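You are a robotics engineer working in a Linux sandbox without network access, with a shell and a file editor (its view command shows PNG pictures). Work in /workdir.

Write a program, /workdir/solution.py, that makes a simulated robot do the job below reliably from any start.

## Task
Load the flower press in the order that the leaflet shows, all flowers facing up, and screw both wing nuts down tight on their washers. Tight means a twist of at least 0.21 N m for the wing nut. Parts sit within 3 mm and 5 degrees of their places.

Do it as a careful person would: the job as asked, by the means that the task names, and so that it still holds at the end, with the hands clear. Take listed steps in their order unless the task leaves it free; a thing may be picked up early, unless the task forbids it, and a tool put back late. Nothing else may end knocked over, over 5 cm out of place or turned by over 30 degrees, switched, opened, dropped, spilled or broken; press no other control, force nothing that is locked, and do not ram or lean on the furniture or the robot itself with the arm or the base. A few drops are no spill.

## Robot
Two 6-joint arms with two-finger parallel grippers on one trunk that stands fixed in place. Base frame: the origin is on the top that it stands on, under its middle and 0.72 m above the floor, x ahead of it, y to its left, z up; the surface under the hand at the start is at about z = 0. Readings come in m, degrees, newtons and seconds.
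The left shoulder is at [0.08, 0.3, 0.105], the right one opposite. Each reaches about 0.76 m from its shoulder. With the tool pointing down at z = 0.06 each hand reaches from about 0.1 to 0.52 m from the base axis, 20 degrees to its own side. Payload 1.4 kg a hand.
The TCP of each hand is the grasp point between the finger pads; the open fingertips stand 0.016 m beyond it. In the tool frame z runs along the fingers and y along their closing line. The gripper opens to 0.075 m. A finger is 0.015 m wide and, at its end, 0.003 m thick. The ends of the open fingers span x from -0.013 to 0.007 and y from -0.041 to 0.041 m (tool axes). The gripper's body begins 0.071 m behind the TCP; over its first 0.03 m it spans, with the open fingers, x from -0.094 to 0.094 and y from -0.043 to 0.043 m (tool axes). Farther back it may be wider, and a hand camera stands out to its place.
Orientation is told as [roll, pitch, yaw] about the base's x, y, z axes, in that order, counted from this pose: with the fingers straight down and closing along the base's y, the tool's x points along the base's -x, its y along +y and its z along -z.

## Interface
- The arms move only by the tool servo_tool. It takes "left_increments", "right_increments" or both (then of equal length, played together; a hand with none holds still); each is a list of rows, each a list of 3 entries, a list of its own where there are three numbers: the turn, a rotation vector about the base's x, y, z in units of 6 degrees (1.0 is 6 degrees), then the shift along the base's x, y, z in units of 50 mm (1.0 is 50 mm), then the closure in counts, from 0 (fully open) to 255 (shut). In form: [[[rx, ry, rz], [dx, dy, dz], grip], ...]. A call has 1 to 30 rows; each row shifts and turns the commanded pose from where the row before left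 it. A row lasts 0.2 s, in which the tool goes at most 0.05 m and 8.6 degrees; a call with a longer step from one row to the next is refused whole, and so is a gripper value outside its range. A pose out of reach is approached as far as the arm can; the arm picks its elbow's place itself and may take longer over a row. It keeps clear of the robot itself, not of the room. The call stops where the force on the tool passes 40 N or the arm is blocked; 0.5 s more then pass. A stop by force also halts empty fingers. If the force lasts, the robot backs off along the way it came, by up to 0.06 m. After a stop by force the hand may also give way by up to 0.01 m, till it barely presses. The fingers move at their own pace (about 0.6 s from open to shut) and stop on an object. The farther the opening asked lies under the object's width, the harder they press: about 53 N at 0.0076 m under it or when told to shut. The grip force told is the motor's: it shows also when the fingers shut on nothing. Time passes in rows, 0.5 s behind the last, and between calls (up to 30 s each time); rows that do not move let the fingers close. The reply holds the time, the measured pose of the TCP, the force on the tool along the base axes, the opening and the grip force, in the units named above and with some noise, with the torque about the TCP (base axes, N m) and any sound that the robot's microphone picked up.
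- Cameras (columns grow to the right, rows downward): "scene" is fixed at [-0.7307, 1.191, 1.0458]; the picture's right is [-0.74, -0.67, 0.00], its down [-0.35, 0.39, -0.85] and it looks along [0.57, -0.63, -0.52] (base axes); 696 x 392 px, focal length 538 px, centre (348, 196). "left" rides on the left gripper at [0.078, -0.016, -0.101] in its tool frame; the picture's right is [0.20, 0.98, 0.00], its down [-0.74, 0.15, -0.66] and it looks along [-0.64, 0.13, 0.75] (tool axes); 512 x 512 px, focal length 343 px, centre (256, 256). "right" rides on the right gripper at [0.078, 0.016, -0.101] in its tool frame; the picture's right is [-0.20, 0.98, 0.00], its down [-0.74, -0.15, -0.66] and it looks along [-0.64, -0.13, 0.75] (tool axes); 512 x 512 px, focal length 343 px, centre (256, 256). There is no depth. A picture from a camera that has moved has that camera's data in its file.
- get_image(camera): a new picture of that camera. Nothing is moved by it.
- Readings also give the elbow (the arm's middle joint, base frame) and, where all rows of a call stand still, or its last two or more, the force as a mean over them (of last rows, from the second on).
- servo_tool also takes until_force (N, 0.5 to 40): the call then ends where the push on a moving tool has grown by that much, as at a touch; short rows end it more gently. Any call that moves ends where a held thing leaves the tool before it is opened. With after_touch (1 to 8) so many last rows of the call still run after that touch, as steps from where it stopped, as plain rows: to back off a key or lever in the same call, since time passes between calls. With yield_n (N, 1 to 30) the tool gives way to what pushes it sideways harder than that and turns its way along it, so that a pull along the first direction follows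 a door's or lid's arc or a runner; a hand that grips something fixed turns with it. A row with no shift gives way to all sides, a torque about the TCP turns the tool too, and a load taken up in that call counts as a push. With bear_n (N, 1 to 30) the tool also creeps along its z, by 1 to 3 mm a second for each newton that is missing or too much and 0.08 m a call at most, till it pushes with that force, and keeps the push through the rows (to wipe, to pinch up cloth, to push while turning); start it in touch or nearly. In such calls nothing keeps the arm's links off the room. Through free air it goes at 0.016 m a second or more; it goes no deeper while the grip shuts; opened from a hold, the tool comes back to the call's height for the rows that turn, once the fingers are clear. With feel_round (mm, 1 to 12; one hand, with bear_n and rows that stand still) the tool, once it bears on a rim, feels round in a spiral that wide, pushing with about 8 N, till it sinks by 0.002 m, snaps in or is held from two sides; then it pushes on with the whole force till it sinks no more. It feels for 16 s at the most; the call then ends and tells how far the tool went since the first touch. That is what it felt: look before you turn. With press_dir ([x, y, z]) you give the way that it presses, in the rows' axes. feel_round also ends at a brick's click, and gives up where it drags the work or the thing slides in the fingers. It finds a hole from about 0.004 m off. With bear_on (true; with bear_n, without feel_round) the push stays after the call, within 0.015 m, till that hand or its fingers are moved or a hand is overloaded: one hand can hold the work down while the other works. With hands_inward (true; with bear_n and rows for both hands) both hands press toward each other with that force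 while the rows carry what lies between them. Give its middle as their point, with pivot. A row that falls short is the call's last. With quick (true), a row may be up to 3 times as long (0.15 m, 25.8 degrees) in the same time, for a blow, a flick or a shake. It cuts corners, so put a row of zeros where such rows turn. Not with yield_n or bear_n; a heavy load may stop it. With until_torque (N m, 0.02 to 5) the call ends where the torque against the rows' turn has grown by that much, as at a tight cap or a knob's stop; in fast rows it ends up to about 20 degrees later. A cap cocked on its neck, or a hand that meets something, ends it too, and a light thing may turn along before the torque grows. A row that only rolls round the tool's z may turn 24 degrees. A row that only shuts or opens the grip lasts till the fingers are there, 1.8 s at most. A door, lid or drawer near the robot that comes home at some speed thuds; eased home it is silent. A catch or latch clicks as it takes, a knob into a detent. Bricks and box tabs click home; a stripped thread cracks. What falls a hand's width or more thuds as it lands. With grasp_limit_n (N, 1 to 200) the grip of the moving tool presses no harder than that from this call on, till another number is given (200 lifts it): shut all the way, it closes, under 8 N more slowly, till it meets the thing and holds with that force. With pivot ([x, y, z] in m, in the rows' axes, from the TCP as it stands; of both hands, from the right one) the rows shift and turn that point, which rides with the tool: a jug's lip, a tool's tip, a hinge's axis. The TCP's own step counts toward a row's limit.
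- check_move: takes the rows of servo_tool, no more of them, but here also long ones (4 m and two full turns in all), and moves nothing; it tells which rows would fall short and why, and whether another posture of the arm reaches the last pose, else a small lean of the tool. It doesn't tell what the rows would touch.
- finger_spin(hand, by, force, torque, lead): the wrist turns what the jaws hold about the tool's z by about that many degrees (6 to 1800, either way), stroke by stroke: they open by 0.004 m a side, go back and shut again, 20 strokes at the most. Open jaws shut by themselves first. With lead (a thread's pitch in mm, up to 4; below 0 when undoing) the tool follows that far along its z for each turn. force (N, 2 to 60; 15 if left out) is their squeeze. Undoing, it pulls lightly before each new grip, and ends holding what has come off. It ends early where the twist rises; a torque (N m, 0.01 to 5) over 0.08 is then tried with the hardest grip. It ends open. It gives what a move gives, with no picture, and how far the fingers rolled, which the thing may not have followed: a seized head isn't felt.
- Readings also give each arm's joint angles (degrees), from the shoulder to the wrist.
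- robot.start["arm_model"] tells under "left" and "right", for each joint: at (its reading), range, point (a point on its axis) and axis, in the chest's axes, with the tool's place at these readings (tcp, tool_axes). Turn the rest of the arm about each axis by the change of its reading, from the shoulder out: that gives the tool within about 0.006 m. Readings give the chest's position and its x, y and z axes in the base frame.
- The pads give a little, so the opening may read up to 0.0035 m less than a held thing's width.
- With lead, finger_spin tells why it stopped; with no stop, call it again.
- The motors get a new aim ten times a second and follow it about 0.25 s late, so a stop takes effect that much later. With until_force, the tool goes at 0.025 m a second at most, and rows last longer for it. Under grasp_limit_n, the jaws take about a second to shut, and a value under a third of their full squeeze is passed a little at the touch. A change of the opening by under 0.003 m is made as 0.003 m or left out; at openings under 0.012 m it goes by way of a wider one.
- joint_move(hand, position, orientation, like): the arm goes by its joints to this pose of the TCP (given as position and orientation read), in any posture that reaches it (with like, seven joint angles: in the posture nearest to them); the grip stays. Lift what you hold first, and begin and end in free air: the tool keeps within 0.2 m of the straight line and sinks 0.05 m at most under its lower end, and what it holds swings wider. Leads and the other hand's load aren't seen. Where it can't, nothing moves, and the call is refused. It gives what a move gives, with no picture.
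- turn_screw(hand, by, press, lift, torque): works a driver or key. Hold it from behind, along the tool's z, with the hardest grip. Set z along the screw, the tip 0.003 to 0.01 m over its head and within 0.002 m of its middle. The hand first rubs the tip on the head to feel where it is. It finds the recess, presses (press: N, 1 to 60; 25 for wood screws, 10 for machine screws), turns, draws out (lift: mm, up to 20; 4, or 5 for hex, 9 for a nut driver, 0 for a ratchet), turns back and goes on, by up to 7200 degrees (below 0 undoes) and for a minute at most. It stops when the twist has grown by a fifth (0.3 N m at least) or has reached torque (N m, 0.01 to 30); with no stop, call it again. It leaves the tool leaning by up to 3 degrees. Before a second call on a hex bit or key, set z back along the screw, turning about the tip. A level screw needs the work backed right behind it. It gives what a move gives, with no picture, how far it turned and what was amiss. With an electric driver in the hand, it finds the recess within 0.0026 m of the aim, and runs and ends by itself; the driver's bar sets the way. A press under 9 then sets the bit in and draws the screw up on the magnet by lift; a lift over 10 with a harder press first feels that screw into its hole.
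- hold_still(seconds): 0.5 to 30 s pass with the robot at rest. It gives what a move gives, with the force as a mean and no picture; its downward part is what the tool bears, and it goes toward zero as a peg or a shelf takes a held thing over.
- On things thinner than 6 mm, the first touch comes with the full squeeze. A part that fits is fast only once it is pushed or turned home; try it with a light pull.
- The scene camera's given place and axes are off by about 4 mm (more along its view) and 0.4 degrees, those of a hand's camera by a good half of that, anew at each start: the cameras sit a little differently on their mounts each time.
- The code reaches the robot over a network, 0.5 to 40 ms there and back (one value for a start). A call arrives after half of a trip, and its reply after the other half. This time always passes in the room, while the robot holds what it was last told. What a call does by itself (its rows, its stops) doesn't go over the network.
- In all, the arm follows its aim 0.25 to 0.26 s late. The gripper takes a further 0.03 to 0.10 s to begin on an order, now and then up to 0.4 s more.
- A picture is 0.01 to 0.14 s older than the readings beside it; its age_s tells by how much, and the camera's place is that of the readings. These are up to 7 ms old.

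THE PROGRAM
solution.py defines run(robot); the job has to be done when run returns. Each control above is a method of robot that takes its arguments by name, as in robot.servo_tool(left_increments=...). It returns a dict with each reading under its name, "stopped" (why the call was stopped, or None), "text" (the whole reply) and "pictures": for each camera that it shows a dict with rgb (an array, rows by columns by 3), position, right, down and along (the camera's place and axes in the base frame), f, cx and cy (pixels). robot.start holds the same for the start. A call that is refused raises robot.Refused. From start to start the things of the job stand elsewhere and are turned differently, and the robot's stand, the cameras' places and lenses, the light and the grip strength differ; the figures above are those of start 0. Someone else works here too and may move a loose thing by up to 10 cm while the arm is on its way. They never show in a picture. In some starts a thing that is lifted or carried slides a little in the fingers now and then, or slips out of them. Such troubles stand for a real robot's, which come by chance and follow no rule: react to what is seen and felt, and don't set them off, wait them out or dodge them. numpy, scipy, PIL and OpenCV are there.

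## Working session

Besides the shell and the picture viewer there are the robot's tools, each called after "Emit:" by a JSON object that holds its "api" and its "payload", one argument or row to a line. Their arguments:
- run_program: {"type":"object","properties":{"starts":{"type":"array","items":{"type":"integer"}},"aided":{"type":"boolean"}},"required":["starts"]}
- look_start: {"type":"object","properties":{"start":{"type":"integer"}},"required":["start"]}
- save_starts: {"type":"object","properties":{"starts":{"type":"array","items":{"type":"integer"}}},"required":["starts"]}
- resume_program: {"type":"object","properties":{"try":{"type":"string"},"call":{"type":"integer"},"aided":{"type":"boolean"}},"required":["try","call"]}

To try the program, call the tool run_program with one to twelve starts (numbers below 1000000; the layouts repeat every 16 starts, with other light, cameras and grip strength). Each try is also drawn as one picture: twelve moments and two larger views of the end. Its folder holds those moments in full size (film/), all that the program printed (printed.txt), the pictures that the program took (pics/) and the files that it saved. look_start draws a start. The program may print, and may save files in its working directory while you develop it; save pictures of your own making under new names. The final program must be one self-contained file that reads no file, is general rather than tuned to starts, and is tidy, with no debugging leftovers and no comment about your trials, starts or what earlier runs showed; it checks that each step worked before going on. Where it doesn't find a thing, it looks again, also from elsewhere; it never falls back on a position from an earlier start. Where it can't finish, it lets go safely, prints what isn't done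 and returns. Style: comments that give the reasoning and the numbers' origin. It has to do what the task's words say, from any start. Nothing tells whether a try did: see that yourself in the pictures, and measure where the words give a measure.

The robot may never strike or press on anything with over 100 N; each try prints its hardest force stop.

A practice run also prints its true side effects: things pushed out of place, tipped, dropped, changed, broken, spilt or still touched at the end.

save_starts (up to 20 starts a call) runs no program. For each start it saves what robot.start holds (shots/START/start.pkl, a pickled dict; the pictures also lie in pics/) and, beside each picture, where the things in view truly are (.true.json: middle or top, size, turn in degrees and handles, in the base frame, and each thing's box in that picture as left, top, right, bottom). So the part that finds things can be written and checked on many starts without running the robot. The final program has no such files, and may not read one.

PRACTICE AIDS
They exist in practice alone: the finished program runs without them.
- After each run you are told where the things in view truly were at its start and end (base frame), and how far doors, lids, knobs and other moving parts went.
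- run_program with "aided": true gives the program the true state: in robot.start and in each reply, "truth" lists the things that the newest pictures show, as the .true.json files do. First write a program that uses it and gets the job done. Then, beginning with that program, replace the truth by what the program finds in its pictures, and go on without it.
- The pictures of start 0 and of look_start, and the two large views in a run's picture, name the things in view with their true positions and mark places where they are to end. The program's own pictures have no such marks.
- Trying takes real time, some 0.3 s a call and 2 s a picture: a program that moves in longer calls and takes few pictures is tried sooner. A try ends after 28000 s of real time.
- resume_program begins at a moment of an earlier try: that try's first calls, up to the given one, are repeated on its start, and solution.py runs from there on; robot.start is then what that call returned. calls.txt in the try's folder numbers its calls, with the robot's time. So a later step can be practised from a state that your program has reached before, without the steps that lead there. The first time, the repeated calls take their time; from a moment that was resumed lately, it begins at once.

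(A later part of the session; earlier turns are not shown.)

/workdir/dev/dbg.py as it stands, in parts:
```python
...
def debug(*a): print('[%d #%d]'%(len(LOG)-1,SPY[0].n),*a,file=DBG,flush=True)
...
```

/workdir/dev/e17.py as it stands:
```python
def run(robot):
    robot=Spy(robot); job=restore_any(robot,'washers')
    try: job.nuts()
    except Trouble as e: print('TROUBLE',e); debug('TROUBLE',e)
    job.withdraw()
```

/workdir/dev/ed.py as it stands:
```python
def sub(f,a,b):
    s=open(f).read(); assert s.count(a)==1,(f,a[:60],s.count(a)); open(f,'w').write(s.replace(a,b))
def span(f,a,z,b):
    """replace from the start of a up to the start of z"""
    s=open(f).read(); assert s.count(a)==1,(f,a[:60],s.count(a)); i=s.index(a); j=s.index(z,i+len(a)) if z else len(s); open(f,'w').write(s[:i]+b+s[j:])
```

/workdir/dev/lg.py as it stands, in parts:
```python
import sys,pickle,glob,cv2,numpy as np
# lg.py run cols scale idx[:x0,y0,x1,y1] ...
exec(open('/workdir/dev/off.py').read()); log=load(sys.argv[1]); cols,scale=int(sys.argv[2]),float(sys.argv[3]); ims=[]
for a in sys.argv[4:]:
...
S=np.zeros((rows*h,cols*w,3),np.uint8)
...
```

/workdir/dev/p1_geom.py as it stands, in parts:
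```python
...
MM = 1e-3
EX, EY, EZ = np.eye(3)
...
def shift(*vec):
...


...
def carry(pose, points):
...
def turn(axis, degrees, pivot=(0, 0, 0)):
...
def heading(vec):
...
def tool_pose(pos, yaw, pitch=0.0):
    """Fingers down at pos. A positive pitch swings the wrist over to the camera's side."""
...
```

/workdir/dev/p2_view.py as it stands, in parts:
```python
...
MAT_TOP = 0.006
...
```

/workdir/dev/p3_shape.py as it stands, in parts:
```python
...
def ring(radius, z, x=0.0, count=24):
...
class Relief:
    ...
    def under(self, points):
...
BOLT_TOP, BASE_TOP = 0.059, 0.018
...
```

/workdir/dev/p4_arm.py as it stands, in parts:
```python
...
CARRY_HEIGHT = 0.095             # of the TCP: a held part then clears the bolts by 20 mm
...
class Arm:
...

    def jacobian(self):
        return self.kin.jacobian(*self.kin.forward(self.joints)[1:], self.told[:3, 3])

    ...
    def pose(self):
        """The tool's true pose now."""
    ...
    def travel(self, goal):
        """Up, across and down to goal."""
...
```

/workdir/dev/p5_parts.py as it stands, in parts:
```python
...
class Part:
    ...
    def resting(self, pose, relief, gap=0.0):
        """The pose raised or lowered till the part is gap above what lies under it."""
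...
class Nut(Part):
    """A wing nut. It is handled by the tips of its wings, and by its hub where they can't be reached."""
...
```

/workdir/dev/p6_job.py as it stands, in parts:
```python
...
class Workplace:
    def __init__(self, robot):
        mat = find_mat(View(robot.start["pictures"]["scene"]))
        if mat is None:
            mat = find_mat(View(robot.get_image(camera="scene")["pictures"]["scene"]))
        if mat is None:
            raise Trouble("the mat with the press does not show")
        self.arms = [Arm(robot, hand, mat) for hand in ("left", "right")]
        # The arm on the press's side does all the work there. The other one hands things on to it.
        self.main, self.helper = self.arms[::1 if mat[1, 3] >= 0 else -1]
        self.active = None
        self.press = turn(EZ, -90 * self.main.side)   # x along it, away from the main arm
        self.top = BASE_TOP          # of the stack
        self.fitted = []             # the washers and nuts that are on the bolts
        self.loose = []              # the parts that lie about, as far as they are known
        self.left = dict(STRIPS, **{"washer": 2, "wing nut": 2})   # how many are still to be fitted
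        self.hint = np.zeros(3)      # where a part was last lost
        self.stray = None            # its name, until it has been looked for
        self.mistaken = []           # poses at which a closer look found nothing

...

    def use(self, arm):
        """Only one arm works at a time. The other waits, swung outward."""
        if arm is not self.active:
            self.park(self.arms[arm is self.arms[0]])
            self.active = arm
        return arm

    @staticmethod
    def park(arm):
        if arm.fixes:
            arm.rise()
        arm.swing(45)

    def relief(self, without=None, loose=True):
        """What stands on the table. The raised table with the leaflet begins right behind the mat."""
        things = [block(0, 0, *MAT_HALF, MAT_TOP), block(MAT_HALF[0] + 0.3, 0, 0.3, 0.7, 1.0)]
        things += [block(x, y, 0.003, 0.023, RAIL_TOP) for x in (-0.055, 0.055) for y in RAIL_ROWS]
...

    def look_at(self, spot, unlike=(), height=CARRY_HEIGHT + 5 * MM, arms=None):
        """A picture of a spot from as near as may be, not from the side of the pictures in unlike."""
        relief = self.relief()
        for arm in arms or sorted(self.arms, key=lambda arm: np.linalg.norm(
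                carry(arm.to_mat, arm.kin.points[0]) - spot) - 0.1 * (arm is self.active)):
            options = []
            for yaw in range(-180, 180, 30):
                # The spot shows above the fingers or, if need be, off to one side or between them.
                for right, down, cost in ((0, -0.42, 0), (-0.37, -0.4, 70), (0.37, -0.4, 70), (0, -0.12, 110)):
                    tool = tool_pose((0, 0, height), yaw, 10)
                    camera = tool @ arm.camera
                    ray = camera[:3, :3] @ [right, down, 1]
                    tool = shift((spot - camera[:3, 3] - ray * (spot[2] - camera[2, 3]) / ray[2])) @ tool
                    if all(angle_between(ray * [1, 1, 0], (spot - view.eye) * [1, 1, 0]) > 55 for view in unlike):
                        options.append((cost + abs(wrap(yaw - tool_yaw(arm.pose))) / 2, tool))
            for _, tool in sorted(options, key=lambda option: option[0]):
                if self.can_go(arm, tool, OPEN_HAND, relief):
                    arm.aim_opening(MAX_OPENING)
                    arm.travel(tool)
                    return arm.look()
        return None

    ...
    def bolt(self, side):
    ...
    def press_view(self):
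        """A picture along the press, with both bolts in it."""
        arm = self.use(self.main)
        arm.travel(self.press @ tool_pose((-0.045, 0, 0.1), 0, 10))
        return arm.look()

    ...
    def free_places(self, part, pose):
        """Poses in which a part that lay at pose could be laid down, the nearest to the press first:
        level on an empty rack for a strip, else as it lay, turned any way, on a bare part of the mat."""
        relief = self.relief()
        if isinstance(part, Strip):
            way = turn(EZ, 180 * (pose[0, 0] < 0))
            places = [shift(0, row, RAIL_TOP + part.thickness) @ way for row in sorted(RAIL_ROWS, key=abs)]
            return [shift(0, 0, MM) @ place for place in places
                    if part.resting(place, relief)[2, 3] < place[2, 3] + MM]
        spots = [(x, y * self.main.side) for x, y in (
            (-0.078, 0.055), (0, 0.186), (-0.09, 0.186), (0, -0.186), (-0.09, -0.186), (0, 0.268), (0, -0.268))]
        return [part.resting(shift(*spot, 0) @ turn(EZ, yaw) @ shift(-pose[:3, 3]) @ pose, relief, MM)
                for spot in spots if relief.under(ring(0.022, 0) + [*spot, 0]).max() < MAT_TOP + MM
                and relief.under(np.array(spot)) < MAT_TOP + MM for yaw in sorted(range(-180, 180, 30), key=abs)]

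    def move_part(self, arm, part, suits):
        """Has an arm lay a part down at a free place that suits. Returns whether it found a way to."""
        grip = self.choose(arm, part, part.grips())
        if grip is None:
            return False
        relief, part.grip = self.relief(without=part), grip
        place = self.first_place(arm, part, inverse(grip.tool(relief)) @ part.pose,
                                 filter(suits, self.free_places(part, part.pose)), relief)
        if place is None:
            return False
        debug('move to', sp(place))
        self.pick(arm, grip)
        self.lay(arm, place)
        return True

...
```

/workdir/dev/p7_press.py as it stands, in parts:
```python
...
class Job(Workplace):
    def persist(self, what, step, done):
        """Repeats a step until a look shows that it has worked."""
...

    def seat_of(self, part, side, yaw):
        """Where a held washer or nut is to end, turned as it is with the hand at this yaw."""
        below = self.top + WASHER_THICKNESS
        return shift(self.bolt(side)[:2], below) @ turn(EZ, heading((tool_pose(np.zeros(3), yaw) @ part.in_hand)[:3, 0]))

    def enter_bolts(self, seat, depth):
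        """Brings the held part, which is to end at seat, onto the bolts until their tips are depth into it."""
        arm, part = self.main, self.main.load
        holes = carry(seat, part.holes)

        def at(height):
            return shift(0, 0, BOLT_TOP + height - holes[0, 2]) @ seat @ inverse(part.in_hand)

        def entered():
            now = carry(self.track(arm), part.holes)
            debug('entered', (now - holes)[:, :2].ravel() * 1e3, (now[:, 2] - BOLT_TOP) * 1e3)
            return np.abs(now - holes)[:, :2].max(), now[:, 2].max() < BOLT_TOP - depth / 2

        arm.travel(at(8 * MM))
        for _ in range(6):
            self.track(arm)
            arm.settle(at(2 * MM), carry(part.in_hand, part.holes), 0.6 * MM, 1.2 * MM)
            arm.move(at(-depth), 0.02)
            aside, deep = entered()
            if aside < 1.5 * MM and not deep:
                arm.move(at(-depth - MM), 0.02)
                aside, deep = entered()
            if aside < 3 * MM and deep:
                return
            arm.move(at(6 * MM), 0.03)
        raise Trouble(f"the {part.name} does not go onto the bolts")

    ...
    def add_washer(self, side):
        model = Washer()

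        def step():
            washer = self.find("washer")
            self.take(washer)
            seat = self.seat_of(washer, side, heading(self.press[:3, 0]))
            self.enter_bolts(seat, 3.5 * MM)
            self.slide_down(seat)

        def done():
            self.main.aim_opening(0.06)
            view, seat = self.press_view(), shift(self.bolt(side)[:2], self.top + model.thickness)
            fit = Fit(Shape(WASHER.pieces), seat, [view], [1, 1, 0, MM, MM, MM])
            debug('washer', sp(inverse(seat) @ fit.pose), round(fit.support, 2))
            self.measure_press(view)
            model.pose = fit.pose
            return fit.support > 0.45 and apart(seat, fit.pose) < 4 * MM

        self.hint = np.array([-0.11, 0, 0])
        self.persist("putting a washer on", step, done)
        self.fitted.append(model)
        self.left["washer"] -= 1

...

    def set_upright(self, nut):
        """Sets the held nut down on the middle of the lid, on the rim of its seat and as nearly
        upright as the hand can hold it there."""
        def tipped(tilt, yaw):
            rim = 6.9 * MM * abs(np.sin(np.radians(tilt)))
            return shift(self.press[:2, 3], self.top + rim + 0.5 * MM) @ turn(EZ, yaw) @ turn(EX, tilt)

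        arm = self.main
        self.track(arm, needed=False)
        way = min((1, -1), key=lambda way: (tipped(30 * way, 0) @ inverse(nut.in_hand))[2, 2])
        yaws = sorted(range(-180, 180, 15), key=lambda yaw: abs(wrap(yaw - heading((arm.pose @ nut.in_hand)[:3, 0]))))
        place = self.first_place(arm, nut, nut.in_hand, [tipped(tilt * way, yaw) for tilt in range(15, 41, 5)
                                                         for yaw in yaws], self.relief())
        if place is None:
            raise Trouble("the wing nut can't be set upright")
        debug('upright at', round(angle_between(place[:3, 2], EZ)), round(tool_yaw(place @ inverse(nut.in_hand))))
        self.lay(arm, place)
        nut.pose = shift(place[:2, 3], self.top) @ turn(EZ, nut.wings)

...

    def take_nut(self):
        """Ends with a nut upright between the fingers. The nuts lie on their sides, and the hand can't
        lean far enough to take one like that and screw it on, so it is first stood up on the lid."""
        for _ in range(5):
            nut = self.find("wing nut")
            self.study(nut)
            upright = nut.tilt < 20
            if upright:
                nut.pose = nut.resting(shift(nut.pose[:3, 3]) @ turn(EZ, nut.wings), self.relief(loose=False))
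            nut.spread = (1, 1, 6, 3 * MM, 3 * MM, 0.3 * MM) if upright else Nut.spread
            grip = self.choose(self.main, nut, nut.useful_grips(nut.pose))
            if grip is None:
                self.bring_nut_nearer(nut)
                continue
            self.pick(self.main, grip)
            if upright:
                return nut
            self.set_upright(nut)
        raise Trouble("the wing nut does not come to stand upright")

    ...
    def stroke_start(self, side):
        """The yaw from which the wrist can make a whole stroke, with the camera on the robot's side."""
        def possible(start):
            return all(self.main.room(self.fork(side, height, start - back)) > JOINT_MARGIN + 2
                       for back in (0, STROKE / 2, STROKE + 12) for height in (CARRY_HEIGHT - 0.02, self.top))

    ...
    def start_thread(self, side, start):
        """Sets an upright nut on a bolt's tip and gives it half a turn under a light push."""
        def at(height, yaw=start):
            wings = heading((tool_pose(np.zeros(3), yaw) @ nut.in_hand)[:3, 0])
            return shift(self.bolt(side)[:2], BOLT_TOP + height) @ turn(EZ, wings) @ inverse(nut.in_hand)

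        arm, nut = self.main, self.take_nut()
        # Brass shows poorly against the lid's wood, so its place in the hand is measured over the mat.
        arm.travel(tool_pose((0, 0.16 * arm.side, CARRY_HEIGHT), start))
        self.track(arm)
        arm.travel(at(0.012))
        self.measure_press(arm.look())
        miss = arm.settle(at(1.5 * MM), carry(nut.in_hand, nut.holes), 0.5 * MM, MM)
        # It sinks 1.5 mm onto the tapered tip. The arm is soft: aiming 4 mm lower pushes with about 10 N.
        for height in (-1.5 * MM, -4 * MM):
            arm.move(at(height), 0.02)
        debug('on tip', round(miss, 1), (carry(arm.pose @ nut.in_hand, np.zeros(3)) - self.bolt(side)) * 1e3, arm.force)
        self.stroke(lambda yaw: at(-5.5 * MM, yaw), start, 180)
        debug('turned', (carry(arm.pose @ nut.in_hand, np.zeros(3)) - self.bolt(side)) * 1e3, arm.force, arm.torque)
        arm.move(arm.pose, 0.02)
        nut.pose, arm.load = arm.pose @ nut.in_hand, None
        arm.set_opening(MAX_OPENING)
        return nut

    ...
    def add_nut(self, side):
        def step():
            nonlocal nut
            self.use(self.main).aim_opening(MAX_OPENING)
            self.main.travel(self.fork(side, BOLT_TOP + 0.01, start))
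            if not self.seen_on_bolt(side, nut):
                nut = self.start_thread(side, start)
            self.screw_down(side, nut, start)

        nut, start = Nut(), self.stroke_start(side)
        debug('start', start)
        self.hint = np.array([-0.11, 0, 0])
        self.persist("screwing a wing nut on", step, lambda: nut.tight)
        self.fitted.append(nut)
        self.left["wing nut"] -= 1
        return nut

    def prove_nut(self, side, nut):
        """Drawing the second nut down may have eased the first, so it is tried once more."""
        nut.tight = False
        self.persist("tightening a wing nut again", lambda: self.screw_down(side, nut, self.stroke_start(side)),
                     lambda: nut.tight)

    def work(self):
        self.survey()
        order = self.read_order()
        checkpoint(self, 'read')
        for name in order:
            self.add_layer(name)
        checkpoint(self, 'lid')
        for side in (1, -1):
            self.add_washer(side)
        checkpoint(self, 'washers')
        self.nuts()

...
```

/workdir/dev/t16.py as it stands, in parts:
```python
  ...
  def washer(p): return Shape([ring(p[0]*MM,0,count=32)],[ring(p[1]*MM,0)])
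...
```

```bash
cd /workdir/dev && python3 - <<'E'
exec(open('/workdir/dev/ed.py').read())
sub('p4_arm.py','''    def jacobian(self):
        return self.kin''','''    def distance(self, spot):
        """From the shoulder's upright axis."""
        return np.linalg.norm((carry(self.to_mat, self.kin.points[0]) - spot)[:2])

    def jacobian(self):
        return self.kin''')
span('p6_job.py','''        for arm in arms or sorted(self.arms, key=''','''            options = []''','''        for arm in sorted(self.arms, key=lambda arm: arm.distance(spot) - 0.1 * (arm is self.active)):
''')
sub('p6_job.py','height=CARRY_HEIGHT + 5 * MM, arms=None):','height=CARRY_HEIGHT + 5 * MM):')
sub('p6_job.py','''        # The arm on the press's side does all the work there. The other one hands things on to it.''','''        # The nearer arm works at the press. The other one brings it what it can't reach.''')
sub('p6_job.py','''    @staticmethod
    def park(arm):''','''    def turn_to(self, side):
        """The wrist can't stay upright beyond 0.38 m from the shoulder, so each bolt is served by the nearer arm."""
        self.main, self.helper = sorted(self.arms, key=lambda arm: arm.distance(self.bolt(side)))

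    @staticmethod
    def park(arm):''')
sub('p6_job.py','arm.travel(self.press @ tool_pose((-0.045, 0, 0.1), 0, 10))','arm.travel(tool_pose((0, 0.045 * arm.side, 0.1), -90 * arm.side, 10))')
span('p6_job.py','''        spots = [(x, y * self.main.side) for x, y in (''','    def move_part','''        spots = sorted(((x, y, 0) for x in (-0.085, 0, 0.08) for y in np.arange(-0.28, 0.281, 0.035)),
                       key=lambda spot: np.hypot(spot[0] + 0.05, spot[1]))
        return (part.resting(shift(spot) @ turn(EZ, yaw) @ shift(-pose[:3, 3]) @ pose, relief, MM) for spot in spots
                if relief.under(np.vstack([ring(radius * MM, 0) for radius in range(0, 27, 3)]) + spot).max() < MAT_TOP + MM
                for yaw in sorted(range(-180, 180, 30), key=abs))

''')
span('p7_press.py','    def seat_of(self, part, side, yaw):','    def enter_bolts','')
sub('p7_press.py','''            seat = self.seat_of(washer, side, heading(self.press[:3, 0]))
''','''            held = tool_pose(np.zeros(3), -90 * self.main.side) @ washer.in_hand
            seat = shift(self.bolt(side)[:2], self.top + washer.thickness) @ turn(EZ, heading(held[:3, 0]))
''')
sub('p7_press.py','''        self.hint = np.array([-0.11, 0, 0])
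        self.persist("putting''','''        self.turn_to(side)
        self.hint = self.bolt(side) - 0.1 * EX
        self.persist("putting''')
sub('p7_press.py','''        nut, start = Nut(), self.stroke_start(side)
        debug('start', start)
        self.hint = np.array([-0.11, 0, 0])
''','''        self.turn_to(side)
        nut, start = Nut(), self.stroke_start(side)
        debug('start', self.main.hand, start)
        self.hint = self.bolt(side) * 0.5 - 0.11 * EX
''')
sub('p7_press.py','''        nut.tight = False
        self.persist("tightening''','''        self.turn_to(side)
        self.use(self.main)
        nut.tight = False
        self.persist("tightening''')
sub('p7_press.py','for height in (CARRY_HEIGHT - 0.02, self.top))','for height in (BOLT_TOP + 0.01, self.top))')
sub('p7_press.py','tool_pose((0, 0.16 * arm.side, CARRY_HEIGHT), start))','tool_pose((0, 0.16 * arm.side, CARRY_HEIGHT), start - 90))')
sub('p7_press.py','''    def set_upright(self, nut):
        """Sets the held nut down on the middle of the lid, on the rim of its seat and as nearly
        upright as the hand can hold it there."""''','''    def set_upright(self, nut, side):
        """Sets the held nut down on the lid, halfway to its bolt, on the rim of its seat and as nearly
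        upright as the hand can hold it there."""''')
sub('p7_press.py','return shift(self.press[:2, 3], self.top + rim','return shift(self.bolt(0.45 * side)[:2], self.top + rim')
sub('p7_press.py','def take_nut(self):','def take_nut(self, side):')
sub('p7_press.py','self.set_upright(nut)','self.set_upright(nut, side)')
sub('p7_press.py','self.take_nut()','self.take_nut(side)')
sub('p7_press.py','''        for side in (1, -1):
            self.add_washer''','''        for side in (-1, 1):
            self.add_washer''')
E
python3 build.py dbg.py e17.py
```

```text
(no output)
```

Emit:
{"api": "resume_program", "payload": {
  "try": "027_start110",
  "call": 364
}}

```text
start 110: the program ran to its end; ended at 625 s after 149 calls; force stops 0; side effects: none; picture: runs/029_start110/film.png
truly, at the start (base frame, m): corrugated card pad middle [0.275, 0.195, 0.017], turned 0.0 degrees; flower blotter middle [0.275, -0.177, 0.016], turned 0.0 degrees; corrugated card pad middle [0.275, 0.277, 0.017], turned 0.0 degrees; flower blotter middle [0.275, -0.259, 0.016], turned 0.0 degrees; corrugated card pad middle [0.275, 0.359, 0.017], turned 0.0 degrees; flower blotter middle [0.275, -0.095, 0.016], turned 0.0 degrees; corrugated card pad middle [0.275, 0.441, 0.017], turned 0.0 degrees; flower press lid middle [0.275, -0.34, 0.02], turned 0.0 degrees; wing nut middle [0.213, 0.103, 0.011], turned -68.0 degrees; wing nut middle [0.144, 0.09, 0.006], turned 32.0 degrees; flower press base middle [0.275, 0.05, 0.033], turned -90.0 degrees; project board middle [0.275, 0.05, 0.008], turned -90.0 degrees; leaflet middle [0.518, 0.072, 0.273], turned -91.0 degrees; project board middle [0.085, 0.338, -0.156], turned -90.0 degrees; yellow t-shirt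 middle [0.14, 0.64, 0.032], its own corners (two of the hem, then the upper outer ends) [[0.144, 0.561, 0.001], [0.141, 0.633, 0.001], [0.244, 0.679, 0.001], [0.065, 0.579, 0.001]], the middle of its top edge [0.165, 0.734, 0.002], 21% lying open; gift tag rack middle [0.715, -0.26, 0.147], turned 90.0 degrees
truly, at the end (base frame, m): corrugated card pad middle [0.276, 0.05, 0.02], turned -90.0 degrees; flower blotter middle [0.276, 0.05, 0.023], turned -90.0 degrees; corrugated card pad middle [0.276, 0.05, 0.026], turned -90.0 degrees; flower blotter middle [0.276, 0.05, 0.029], turned -90.0 degrees; corrugated card pad middle [0.276, 0.049, 0.032], turned -90.0 degrees; flower blotter middle [0.276, 0.05, 0.034], turned -90.0 degrees; corrugated card pad middle [0.274, 0.049, 0.037], turned -90.0 degrees; flower press lid middle [0.276, 0.049, 0.044], turned -90.0 degrees; washer middle [0.275, -0.033, 0.05], turned -90.0 degrees; wing nut middle [0.213, 0.103, 0.011], turned -68.0 degrees; wing nut middle [0.146, 0.095, 0.006], turned 64.0 degrees; yellow t-shirt middle [0.14, 0.64, 0.032], its own corners (two of the hem, then the upper outer ends) [[0.144, 0.561, 0.001], [0.141, 0.633, 0.001], [0.244, 0.679, 0.001], [0.065, 0.579, 0.001]], the middle of its top edge [0.165, 0.734, 0.002], 21% lying open; project board middle [0.085, 0.338, -0.156], turned -90.0 degrees; flower press base middle [0.275, 0.05, 0.033], turned -90.0 degrees
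Trying again: the wing nut was missed by the right hand.
Trying again: there is no room for the fingers beside the wing nut.
Trying again: there is no room for the fingers beside the wing nut.
Trying again: there is no room for the fingers beside the wing nut.
Trying again: there is no room for the fingers beside the wing nut.
Trying again: there is no room for the fingers beside the wing nut.
TROUBLE screwing a wing nut on has failed 6 times
```

```bash
cd /workdir/runs && cut -c1-190 029_start110/debug.txt | head -50
```

```text
[-1 #364] restored /workdir/runs/027_start110/ck_washers.pkl
[-1 #364] start right 141
[0 #367] on bolt 50.1 60 0.23 expected False
[1 #370] note wing nut [  90.93   16.1    35.59 -134.87   45.44    8.4 ] 0.65 101 0 False
[1 #370] note wing nut [ 98.54 -73.13 -42.46 -55.78  54.68  15.44] 0.55 86 0 False
[1 #370] note wing nut [  91.49   16.37   35.3  -135.06   45.69    8.16] 0.64 100 1 False
[1 #370] note wing nut [ 97.85 -73.21 -43.15 -55.66  54.39  15.56] 0.56 90 1 False
[3 #380] study 2 [(95, np.float64(0.58)), (97, np.float64(0.6)), (97, np.float64(0.6))] [-135.81   46.86    7.86] 32
[3 #383] grip right wing nut True 30 -238 [-128.     32.57   19.8 ] 59
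[4 #386] hover wing nut [  87.95   13.2    36.58 -135.32   46.43    6.43] 0.53
[5 #388] hover wing nut [  87.7    11.89   36.76 -135.08   45.81    6.69] 0.58
[6 #395] down [ 0.14  0.64 -1.03 -0.22  0.19  0.36] 0.47 [-0.74  0.27  0.41  1.71  3.79 -2.92]
[6 #396] closed 0.0 41.4
[6 #397] RECOVER the wing nut was missed by the right hand
[7 #401] on bolt 53.0 108 0.23 expected False
[8 #406] note wing nut [  89.2    49.58   50.95 -137.5    48.47    9.01] 0.57 123 0 False
[8 #406] note wing nut [106.41 -84.05 -37.36 -53.35  55.2   16.11] 0.52 67 1 False
[8 #406] note wing nut [123.01 -97.48 -30.61  -1.41  -9.62  66.34] 0.47 60 0 False
[8 #406] note wing nut [  88.93   49.62   50.63 -137.63   48.35    9.28] 0.57 123 1 False
[8 #406] note wing nut [106.39 -83.95 -37.33 -53.32  55.24  16.06] 0.51 67 1 False
[10 #414] study 2 [(98, np.float64(0.57)), (98, np.float64(0.56)), (98, np.float64(0.56))] [-137.04   48.69    7.16] 64
[10 #417] grip right wing nut False 0 64 [-132.54   46.63   22.3 ] 19
[10 #418] move to [ 93.36 -31.38  -8.86 -85.   105.    13.84]
[11 #421] hover wing nut [  91.45   43.33   59.4  -135.98   49.91    4.73] 0.61
[11 #421] RECOVER there is no room for the fingers beside the wing nut
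[12 #426] on bolt 52.4 91 0.19 expected False
[14 #436] study 2 [(98, np.float64(0.6)), (98, np.float64(0.58)), (99, np.float64(0.58))] [-136.89   48.86    6.94] 64
[14 #439] grip right wing nut False 0 64 [-132.38   46.81   22.3 ] 19
[14 #440] move to [ 92.48 -32.45  -7.66 -85.   105.    14.11]
[15 #443] hover wing nut [  91.65   42.39   60.32 -135.85   50.22    3.99] 0.61
[15 #443] RECOVER there is no room for the fingers beside the wing nut
[16 #448] on bolt 52.4 91 0.23 expected False
[18 #458] study 2 [(97, np.float64(0.58)), (99, np.float64(0.57)), (99, np.float64(0.56))] [-136.78   48.72    6.56] 64
[18 #461] grip right wing nut False 0 64 [-132.25   46.68   22.3 ] 19
[18 #462] move to [ 91.91 -32.02  -7.54 -85.   105.    13.93]
[19 #465] hover wing nut [  90.65   43.16   59.58 -135.99   49.82    4.61] 0.63
[19 #465] RECOVER there is no room for the fingers beside the wing nut
[20 #470] on bolt 53.1 89 0.21 expected False
[22 #480] study 2 [(97, np.float64(0.59)), (98, np.float64(0.58)), (98, np.float64(0.58))] [-136.75   48.92    6.67] 63
[22 #483] grip right wing nut False 0 63 [-132.25   46.83   22.3 ] 19
[22 #484] move to [ 91.74 -32.1   -8.51 -85.   105.    13.85]
[23 #487] hover wing nut [  91.6    42.16   61.22 -135.79   49.95    3.89] 0.6
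[23 #487] RECOVER there is no room for the fingers beside the wing nut
[24 #492] on bolt 50.0 21 0.24 expected False
[26 #502] study 2 [(98, np.float64(0.6)), (98, np.float64(0.6)), (98, np.float64(0.6))] [-136.91   48.8     6.89] 63
[26 #505] grip right wing nut False 0 63 [-132.41   46.72   22.3 ] 19
[26 #506] move to [ 92.43 -32.12  -8.37 -85.   105.    13.9 ]
[27 #509] hover wing nut [  91.33   42.29   60.51 -136.12   49.82    4.55] 0.64
[27 #509] RECOVER there is no room for the fingers beside the wing nut
[27 #511] TROUBLE screwing a wing nut on has failed 6 times
```

```bash
cd /workdir/runs && cat > /workdir/dev/rp.sh <<'E'
#!/bin/bash
# rp.sh run from to
awk -v a=$2 -v b=$3 '/^#/{n=substr($1,2)+0} n>=a&&n<=b' /workdir/runs/$1/replies.txt | sed -E "s/(left|right)_//g; s/\| wrist_torque[^|]*//; s/\| (left|right) joints allow.*//; s/stopped=None //; s/servo_tool \{'increments': //; s/gripper_width/w/; s/finger_force/ff/; s/position/p/; s/orientation/o/; s/joint angles/j/; s/time_s/t/" | paste - - | sed 's/\t */ /' | cut -c1-${4:-300}
E
chmod +x /workdir/dev/rp.sh; /workdir/dev/rp.sh 029_start110 384 397; cd /workdir/dev; python3 lg.py 029_start110 3 0.8 4:0,0,512,390 5:0,0,512,390 6:0,0,512,390
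```

```text
#384 ([13.92, -16.3, 168.39, -62.35, 555.09, -33.11], 27, 104)} t: 448.0 | p: [0.1746, 0.0822, 0.0991] | o: [0.7, -31.2, 121.3] | force: [-3.1, -5.7, -2.0] | w: 0.0441 | ff: 0.0 | j: [67.5, 16.4, 0.0, 92.9, 51.6, 64.8, -49.7] 
#385 ([3.88, -7.65, -1.65, -24.51, -2.17, -55.17], 6, 104)} t: 449.7 | p: [0.1445, 0.0764, 0.041] | o: [-7.7, -30.3, 125.7] | force: [3.8, 6.2, 0.0] | w: 0.0441 | ff: 0.1 | j: [74.1, 11.4, 0.0, 113.6, 29.0, 72.0, -45.3] 
#386 get_image {'camera': 'right'} 
#387 ([3.65, -5.76, 0.98, 2.26, 1.28, 3.06], 2, 104)} t: 450.8 | p: [0.1471, 0.0785, 0.0436] | o: [-14.9, -29.7, 129.5] | force: [2.8, 5.7, 1.1] | w: 0.0441 | ff: 0.1 | j: [75.9, 8.5, 0.0, 117.9, 23.2, 76.6, -46.0] 
#388 get_image {'camera': 'right'} 
#389 ([-0.23, 0.11, -1.46, -2.58, -3.22, -23.28], 5, 104)} t: 452.4 | p: [0.1454, 0.0746, 0.0238] | o: [-15.1, -29.3, 129.1] | force: [2.7, -1.4, 10.4] | w: 0.0441 | ff: 0.0 | j: [76.3, 9.6, 0.0, 121.6, 18.4, 77.4, -45.4] 
#390 ([0.06, 0.86, 0.38, -0.31, -0.07, -1.2], 2, 104)} t: 453.3 | p: [0.1463, 0.0739, 0.0231] | o: [-15.3, -29.7, 129.0] | force: [-1.5, -2.7, 12.0] | w: 0.0441 | ff: 0.1 | j: [76.0, 9.3, 0.0, 122.2, 17.7, 77.2, -45.3] 
#391 ([0.4, -0.42, -0.12, 2.03, 2.94, 2.53], 2, 104)} t: 454.2 | p: [0.1469, 0.0742, 0.0236] | o: [-15.0, -29.5, 128.7] | force: [-1.9, -9.5, 7.0] | w: 0.0444 | ff: 0.1 | j: [75.9, 9.6, 0.0, 121.6, 18.4, 77.1, -45.3] 
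#392 ([-0.03, -0.63, 0.69, 0.79, -0.53, -0.27], 2, 104)} t: 455.2 | p: [0.1464, 0.0741, 0.0235] | o: [-15.1, -29.5, 128.8] | force: [0.1, -2.0, 12.9] | w: 0.0444 | ff: 0.3 | j: [76.0, 9.5, 0.0, 121.8, 18.2, 77.1, -45.4] 
#393 ([-0.05, 0.24, -0.71, 0.76, -0.05, 0.05], 2, 104)} t: 456.1 | p: [0.1471, 0.074, 0.0234] | o: [-14.9, -29.6, 128.7] | force: [-2.9, -9.3, 9.8] | w: 0.0444 | ff: 0.3 | j: [75.8, 9.6, 0.0, 121.7, 18.2, 77.0, -45.3] 
#394 ([-0.01, 0.12, 0.18, -1.79, 0.15, -0.07], 2, 104)} t: 457.0 | p: [0.1456, 0.0745, 0.0235] | o: [-14.9, -29.6, 128.9] | force: [-0.9, -6.0, 10.3] | w: 0.0444 | ff: 0.4 | j: [76.1, 9.6, 0.0, 121.7, 18.2, 77.0, -45.3] 
#395 get_image {'camera': 'right'} 
#396 ([0.0, 0.0, 0.0, 0.0, 0.0, 0.0], 1, 255), 'grasp_limit_n': 200} t: 458.5 | p: [0.1473, 0.0781, 0.0231] | o: [-15.8, -30.0, 129.2] | force: [0.2, -1.4, 4.0] | mean force: [-0.44, -1.9, 3.76] | w: 0.0 | ff: 41.4 | j: [76.0, 9.9, 0.0, 121.8, 17.0, 77.2, -45.3] 
#397 ([0.0, 0.0, 0.0, 0.0, 0.0, 0.0], 1, 104)} t: 459.6 | p: [0.1493, 0.0803, 0.0243] | o: [-16.8, -30.0, 129.6] | force: [1.2, 3.0, 4.0] | mean force: [0.52, 0.44, 3.78] | w: 0.0441 | ff: 0.0 | j: [76.1, 9.9, 0.0, 121.8, 16.4, 77.6, -45.5] 
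```

View /tmp/s.png

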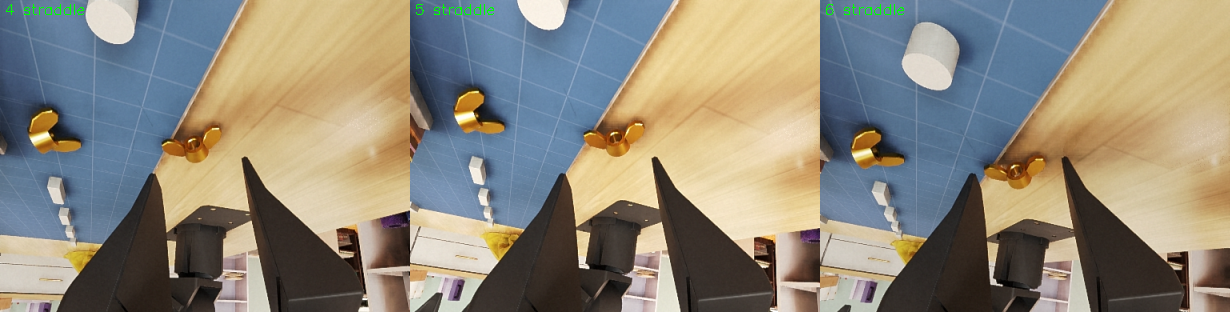

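```bash
cd /workdir/dev; wc -l p*.py; ls; ls /workdir
```

```text
   101 p1_geom.py
   227 p2_view.py
   220 p3_shape.py
    59 p3r_read.py
   416 p4_arm.py
   173 p5_parts.py
   169 p5s_find.py
   388 p6_job.py
   409 p7_press.py
  2162 total
build.py
cal.pkl
dbg.py
e1.py
e10.py
e11.py
e12.py
e13.py
e14.py
e15.py
e16.py
e17.py
e2.py
e3.py
e4.py
e5.py
e6.py
e7.py
e8.py
e9.py
ed.py
full.py
lg.py
off.py
p1_geom.py
p2_view.py
p3_shape.py
p3r_read.py
p4_arm.py
p5_parts.py
p5s_find.py
p6_job.py
p7_press.py
rp.sh
sheet.py
t1.py
t10.py
t11.py
t12.py
t13.py
t14.py
t15.py
t16.py
t17.py
t18.py
t19.py
t2.py
t20.py
t21.py
t22.py
t23.py
t24.py
t25.py
t26.py
t27.py
t28.py
t29.py
t3.py
t30.py
t31.py
t32.py
t33.py
t34.py
t35.py
t36.py
t37.py
t4.py
t40.py
t41.py
t42.py
t5.py
t6.py
t7.py
t8.py
t9.py
v0.py
v1.py
dev
dev_bak_1729
pics
runs
shots
solution.py
start0
```

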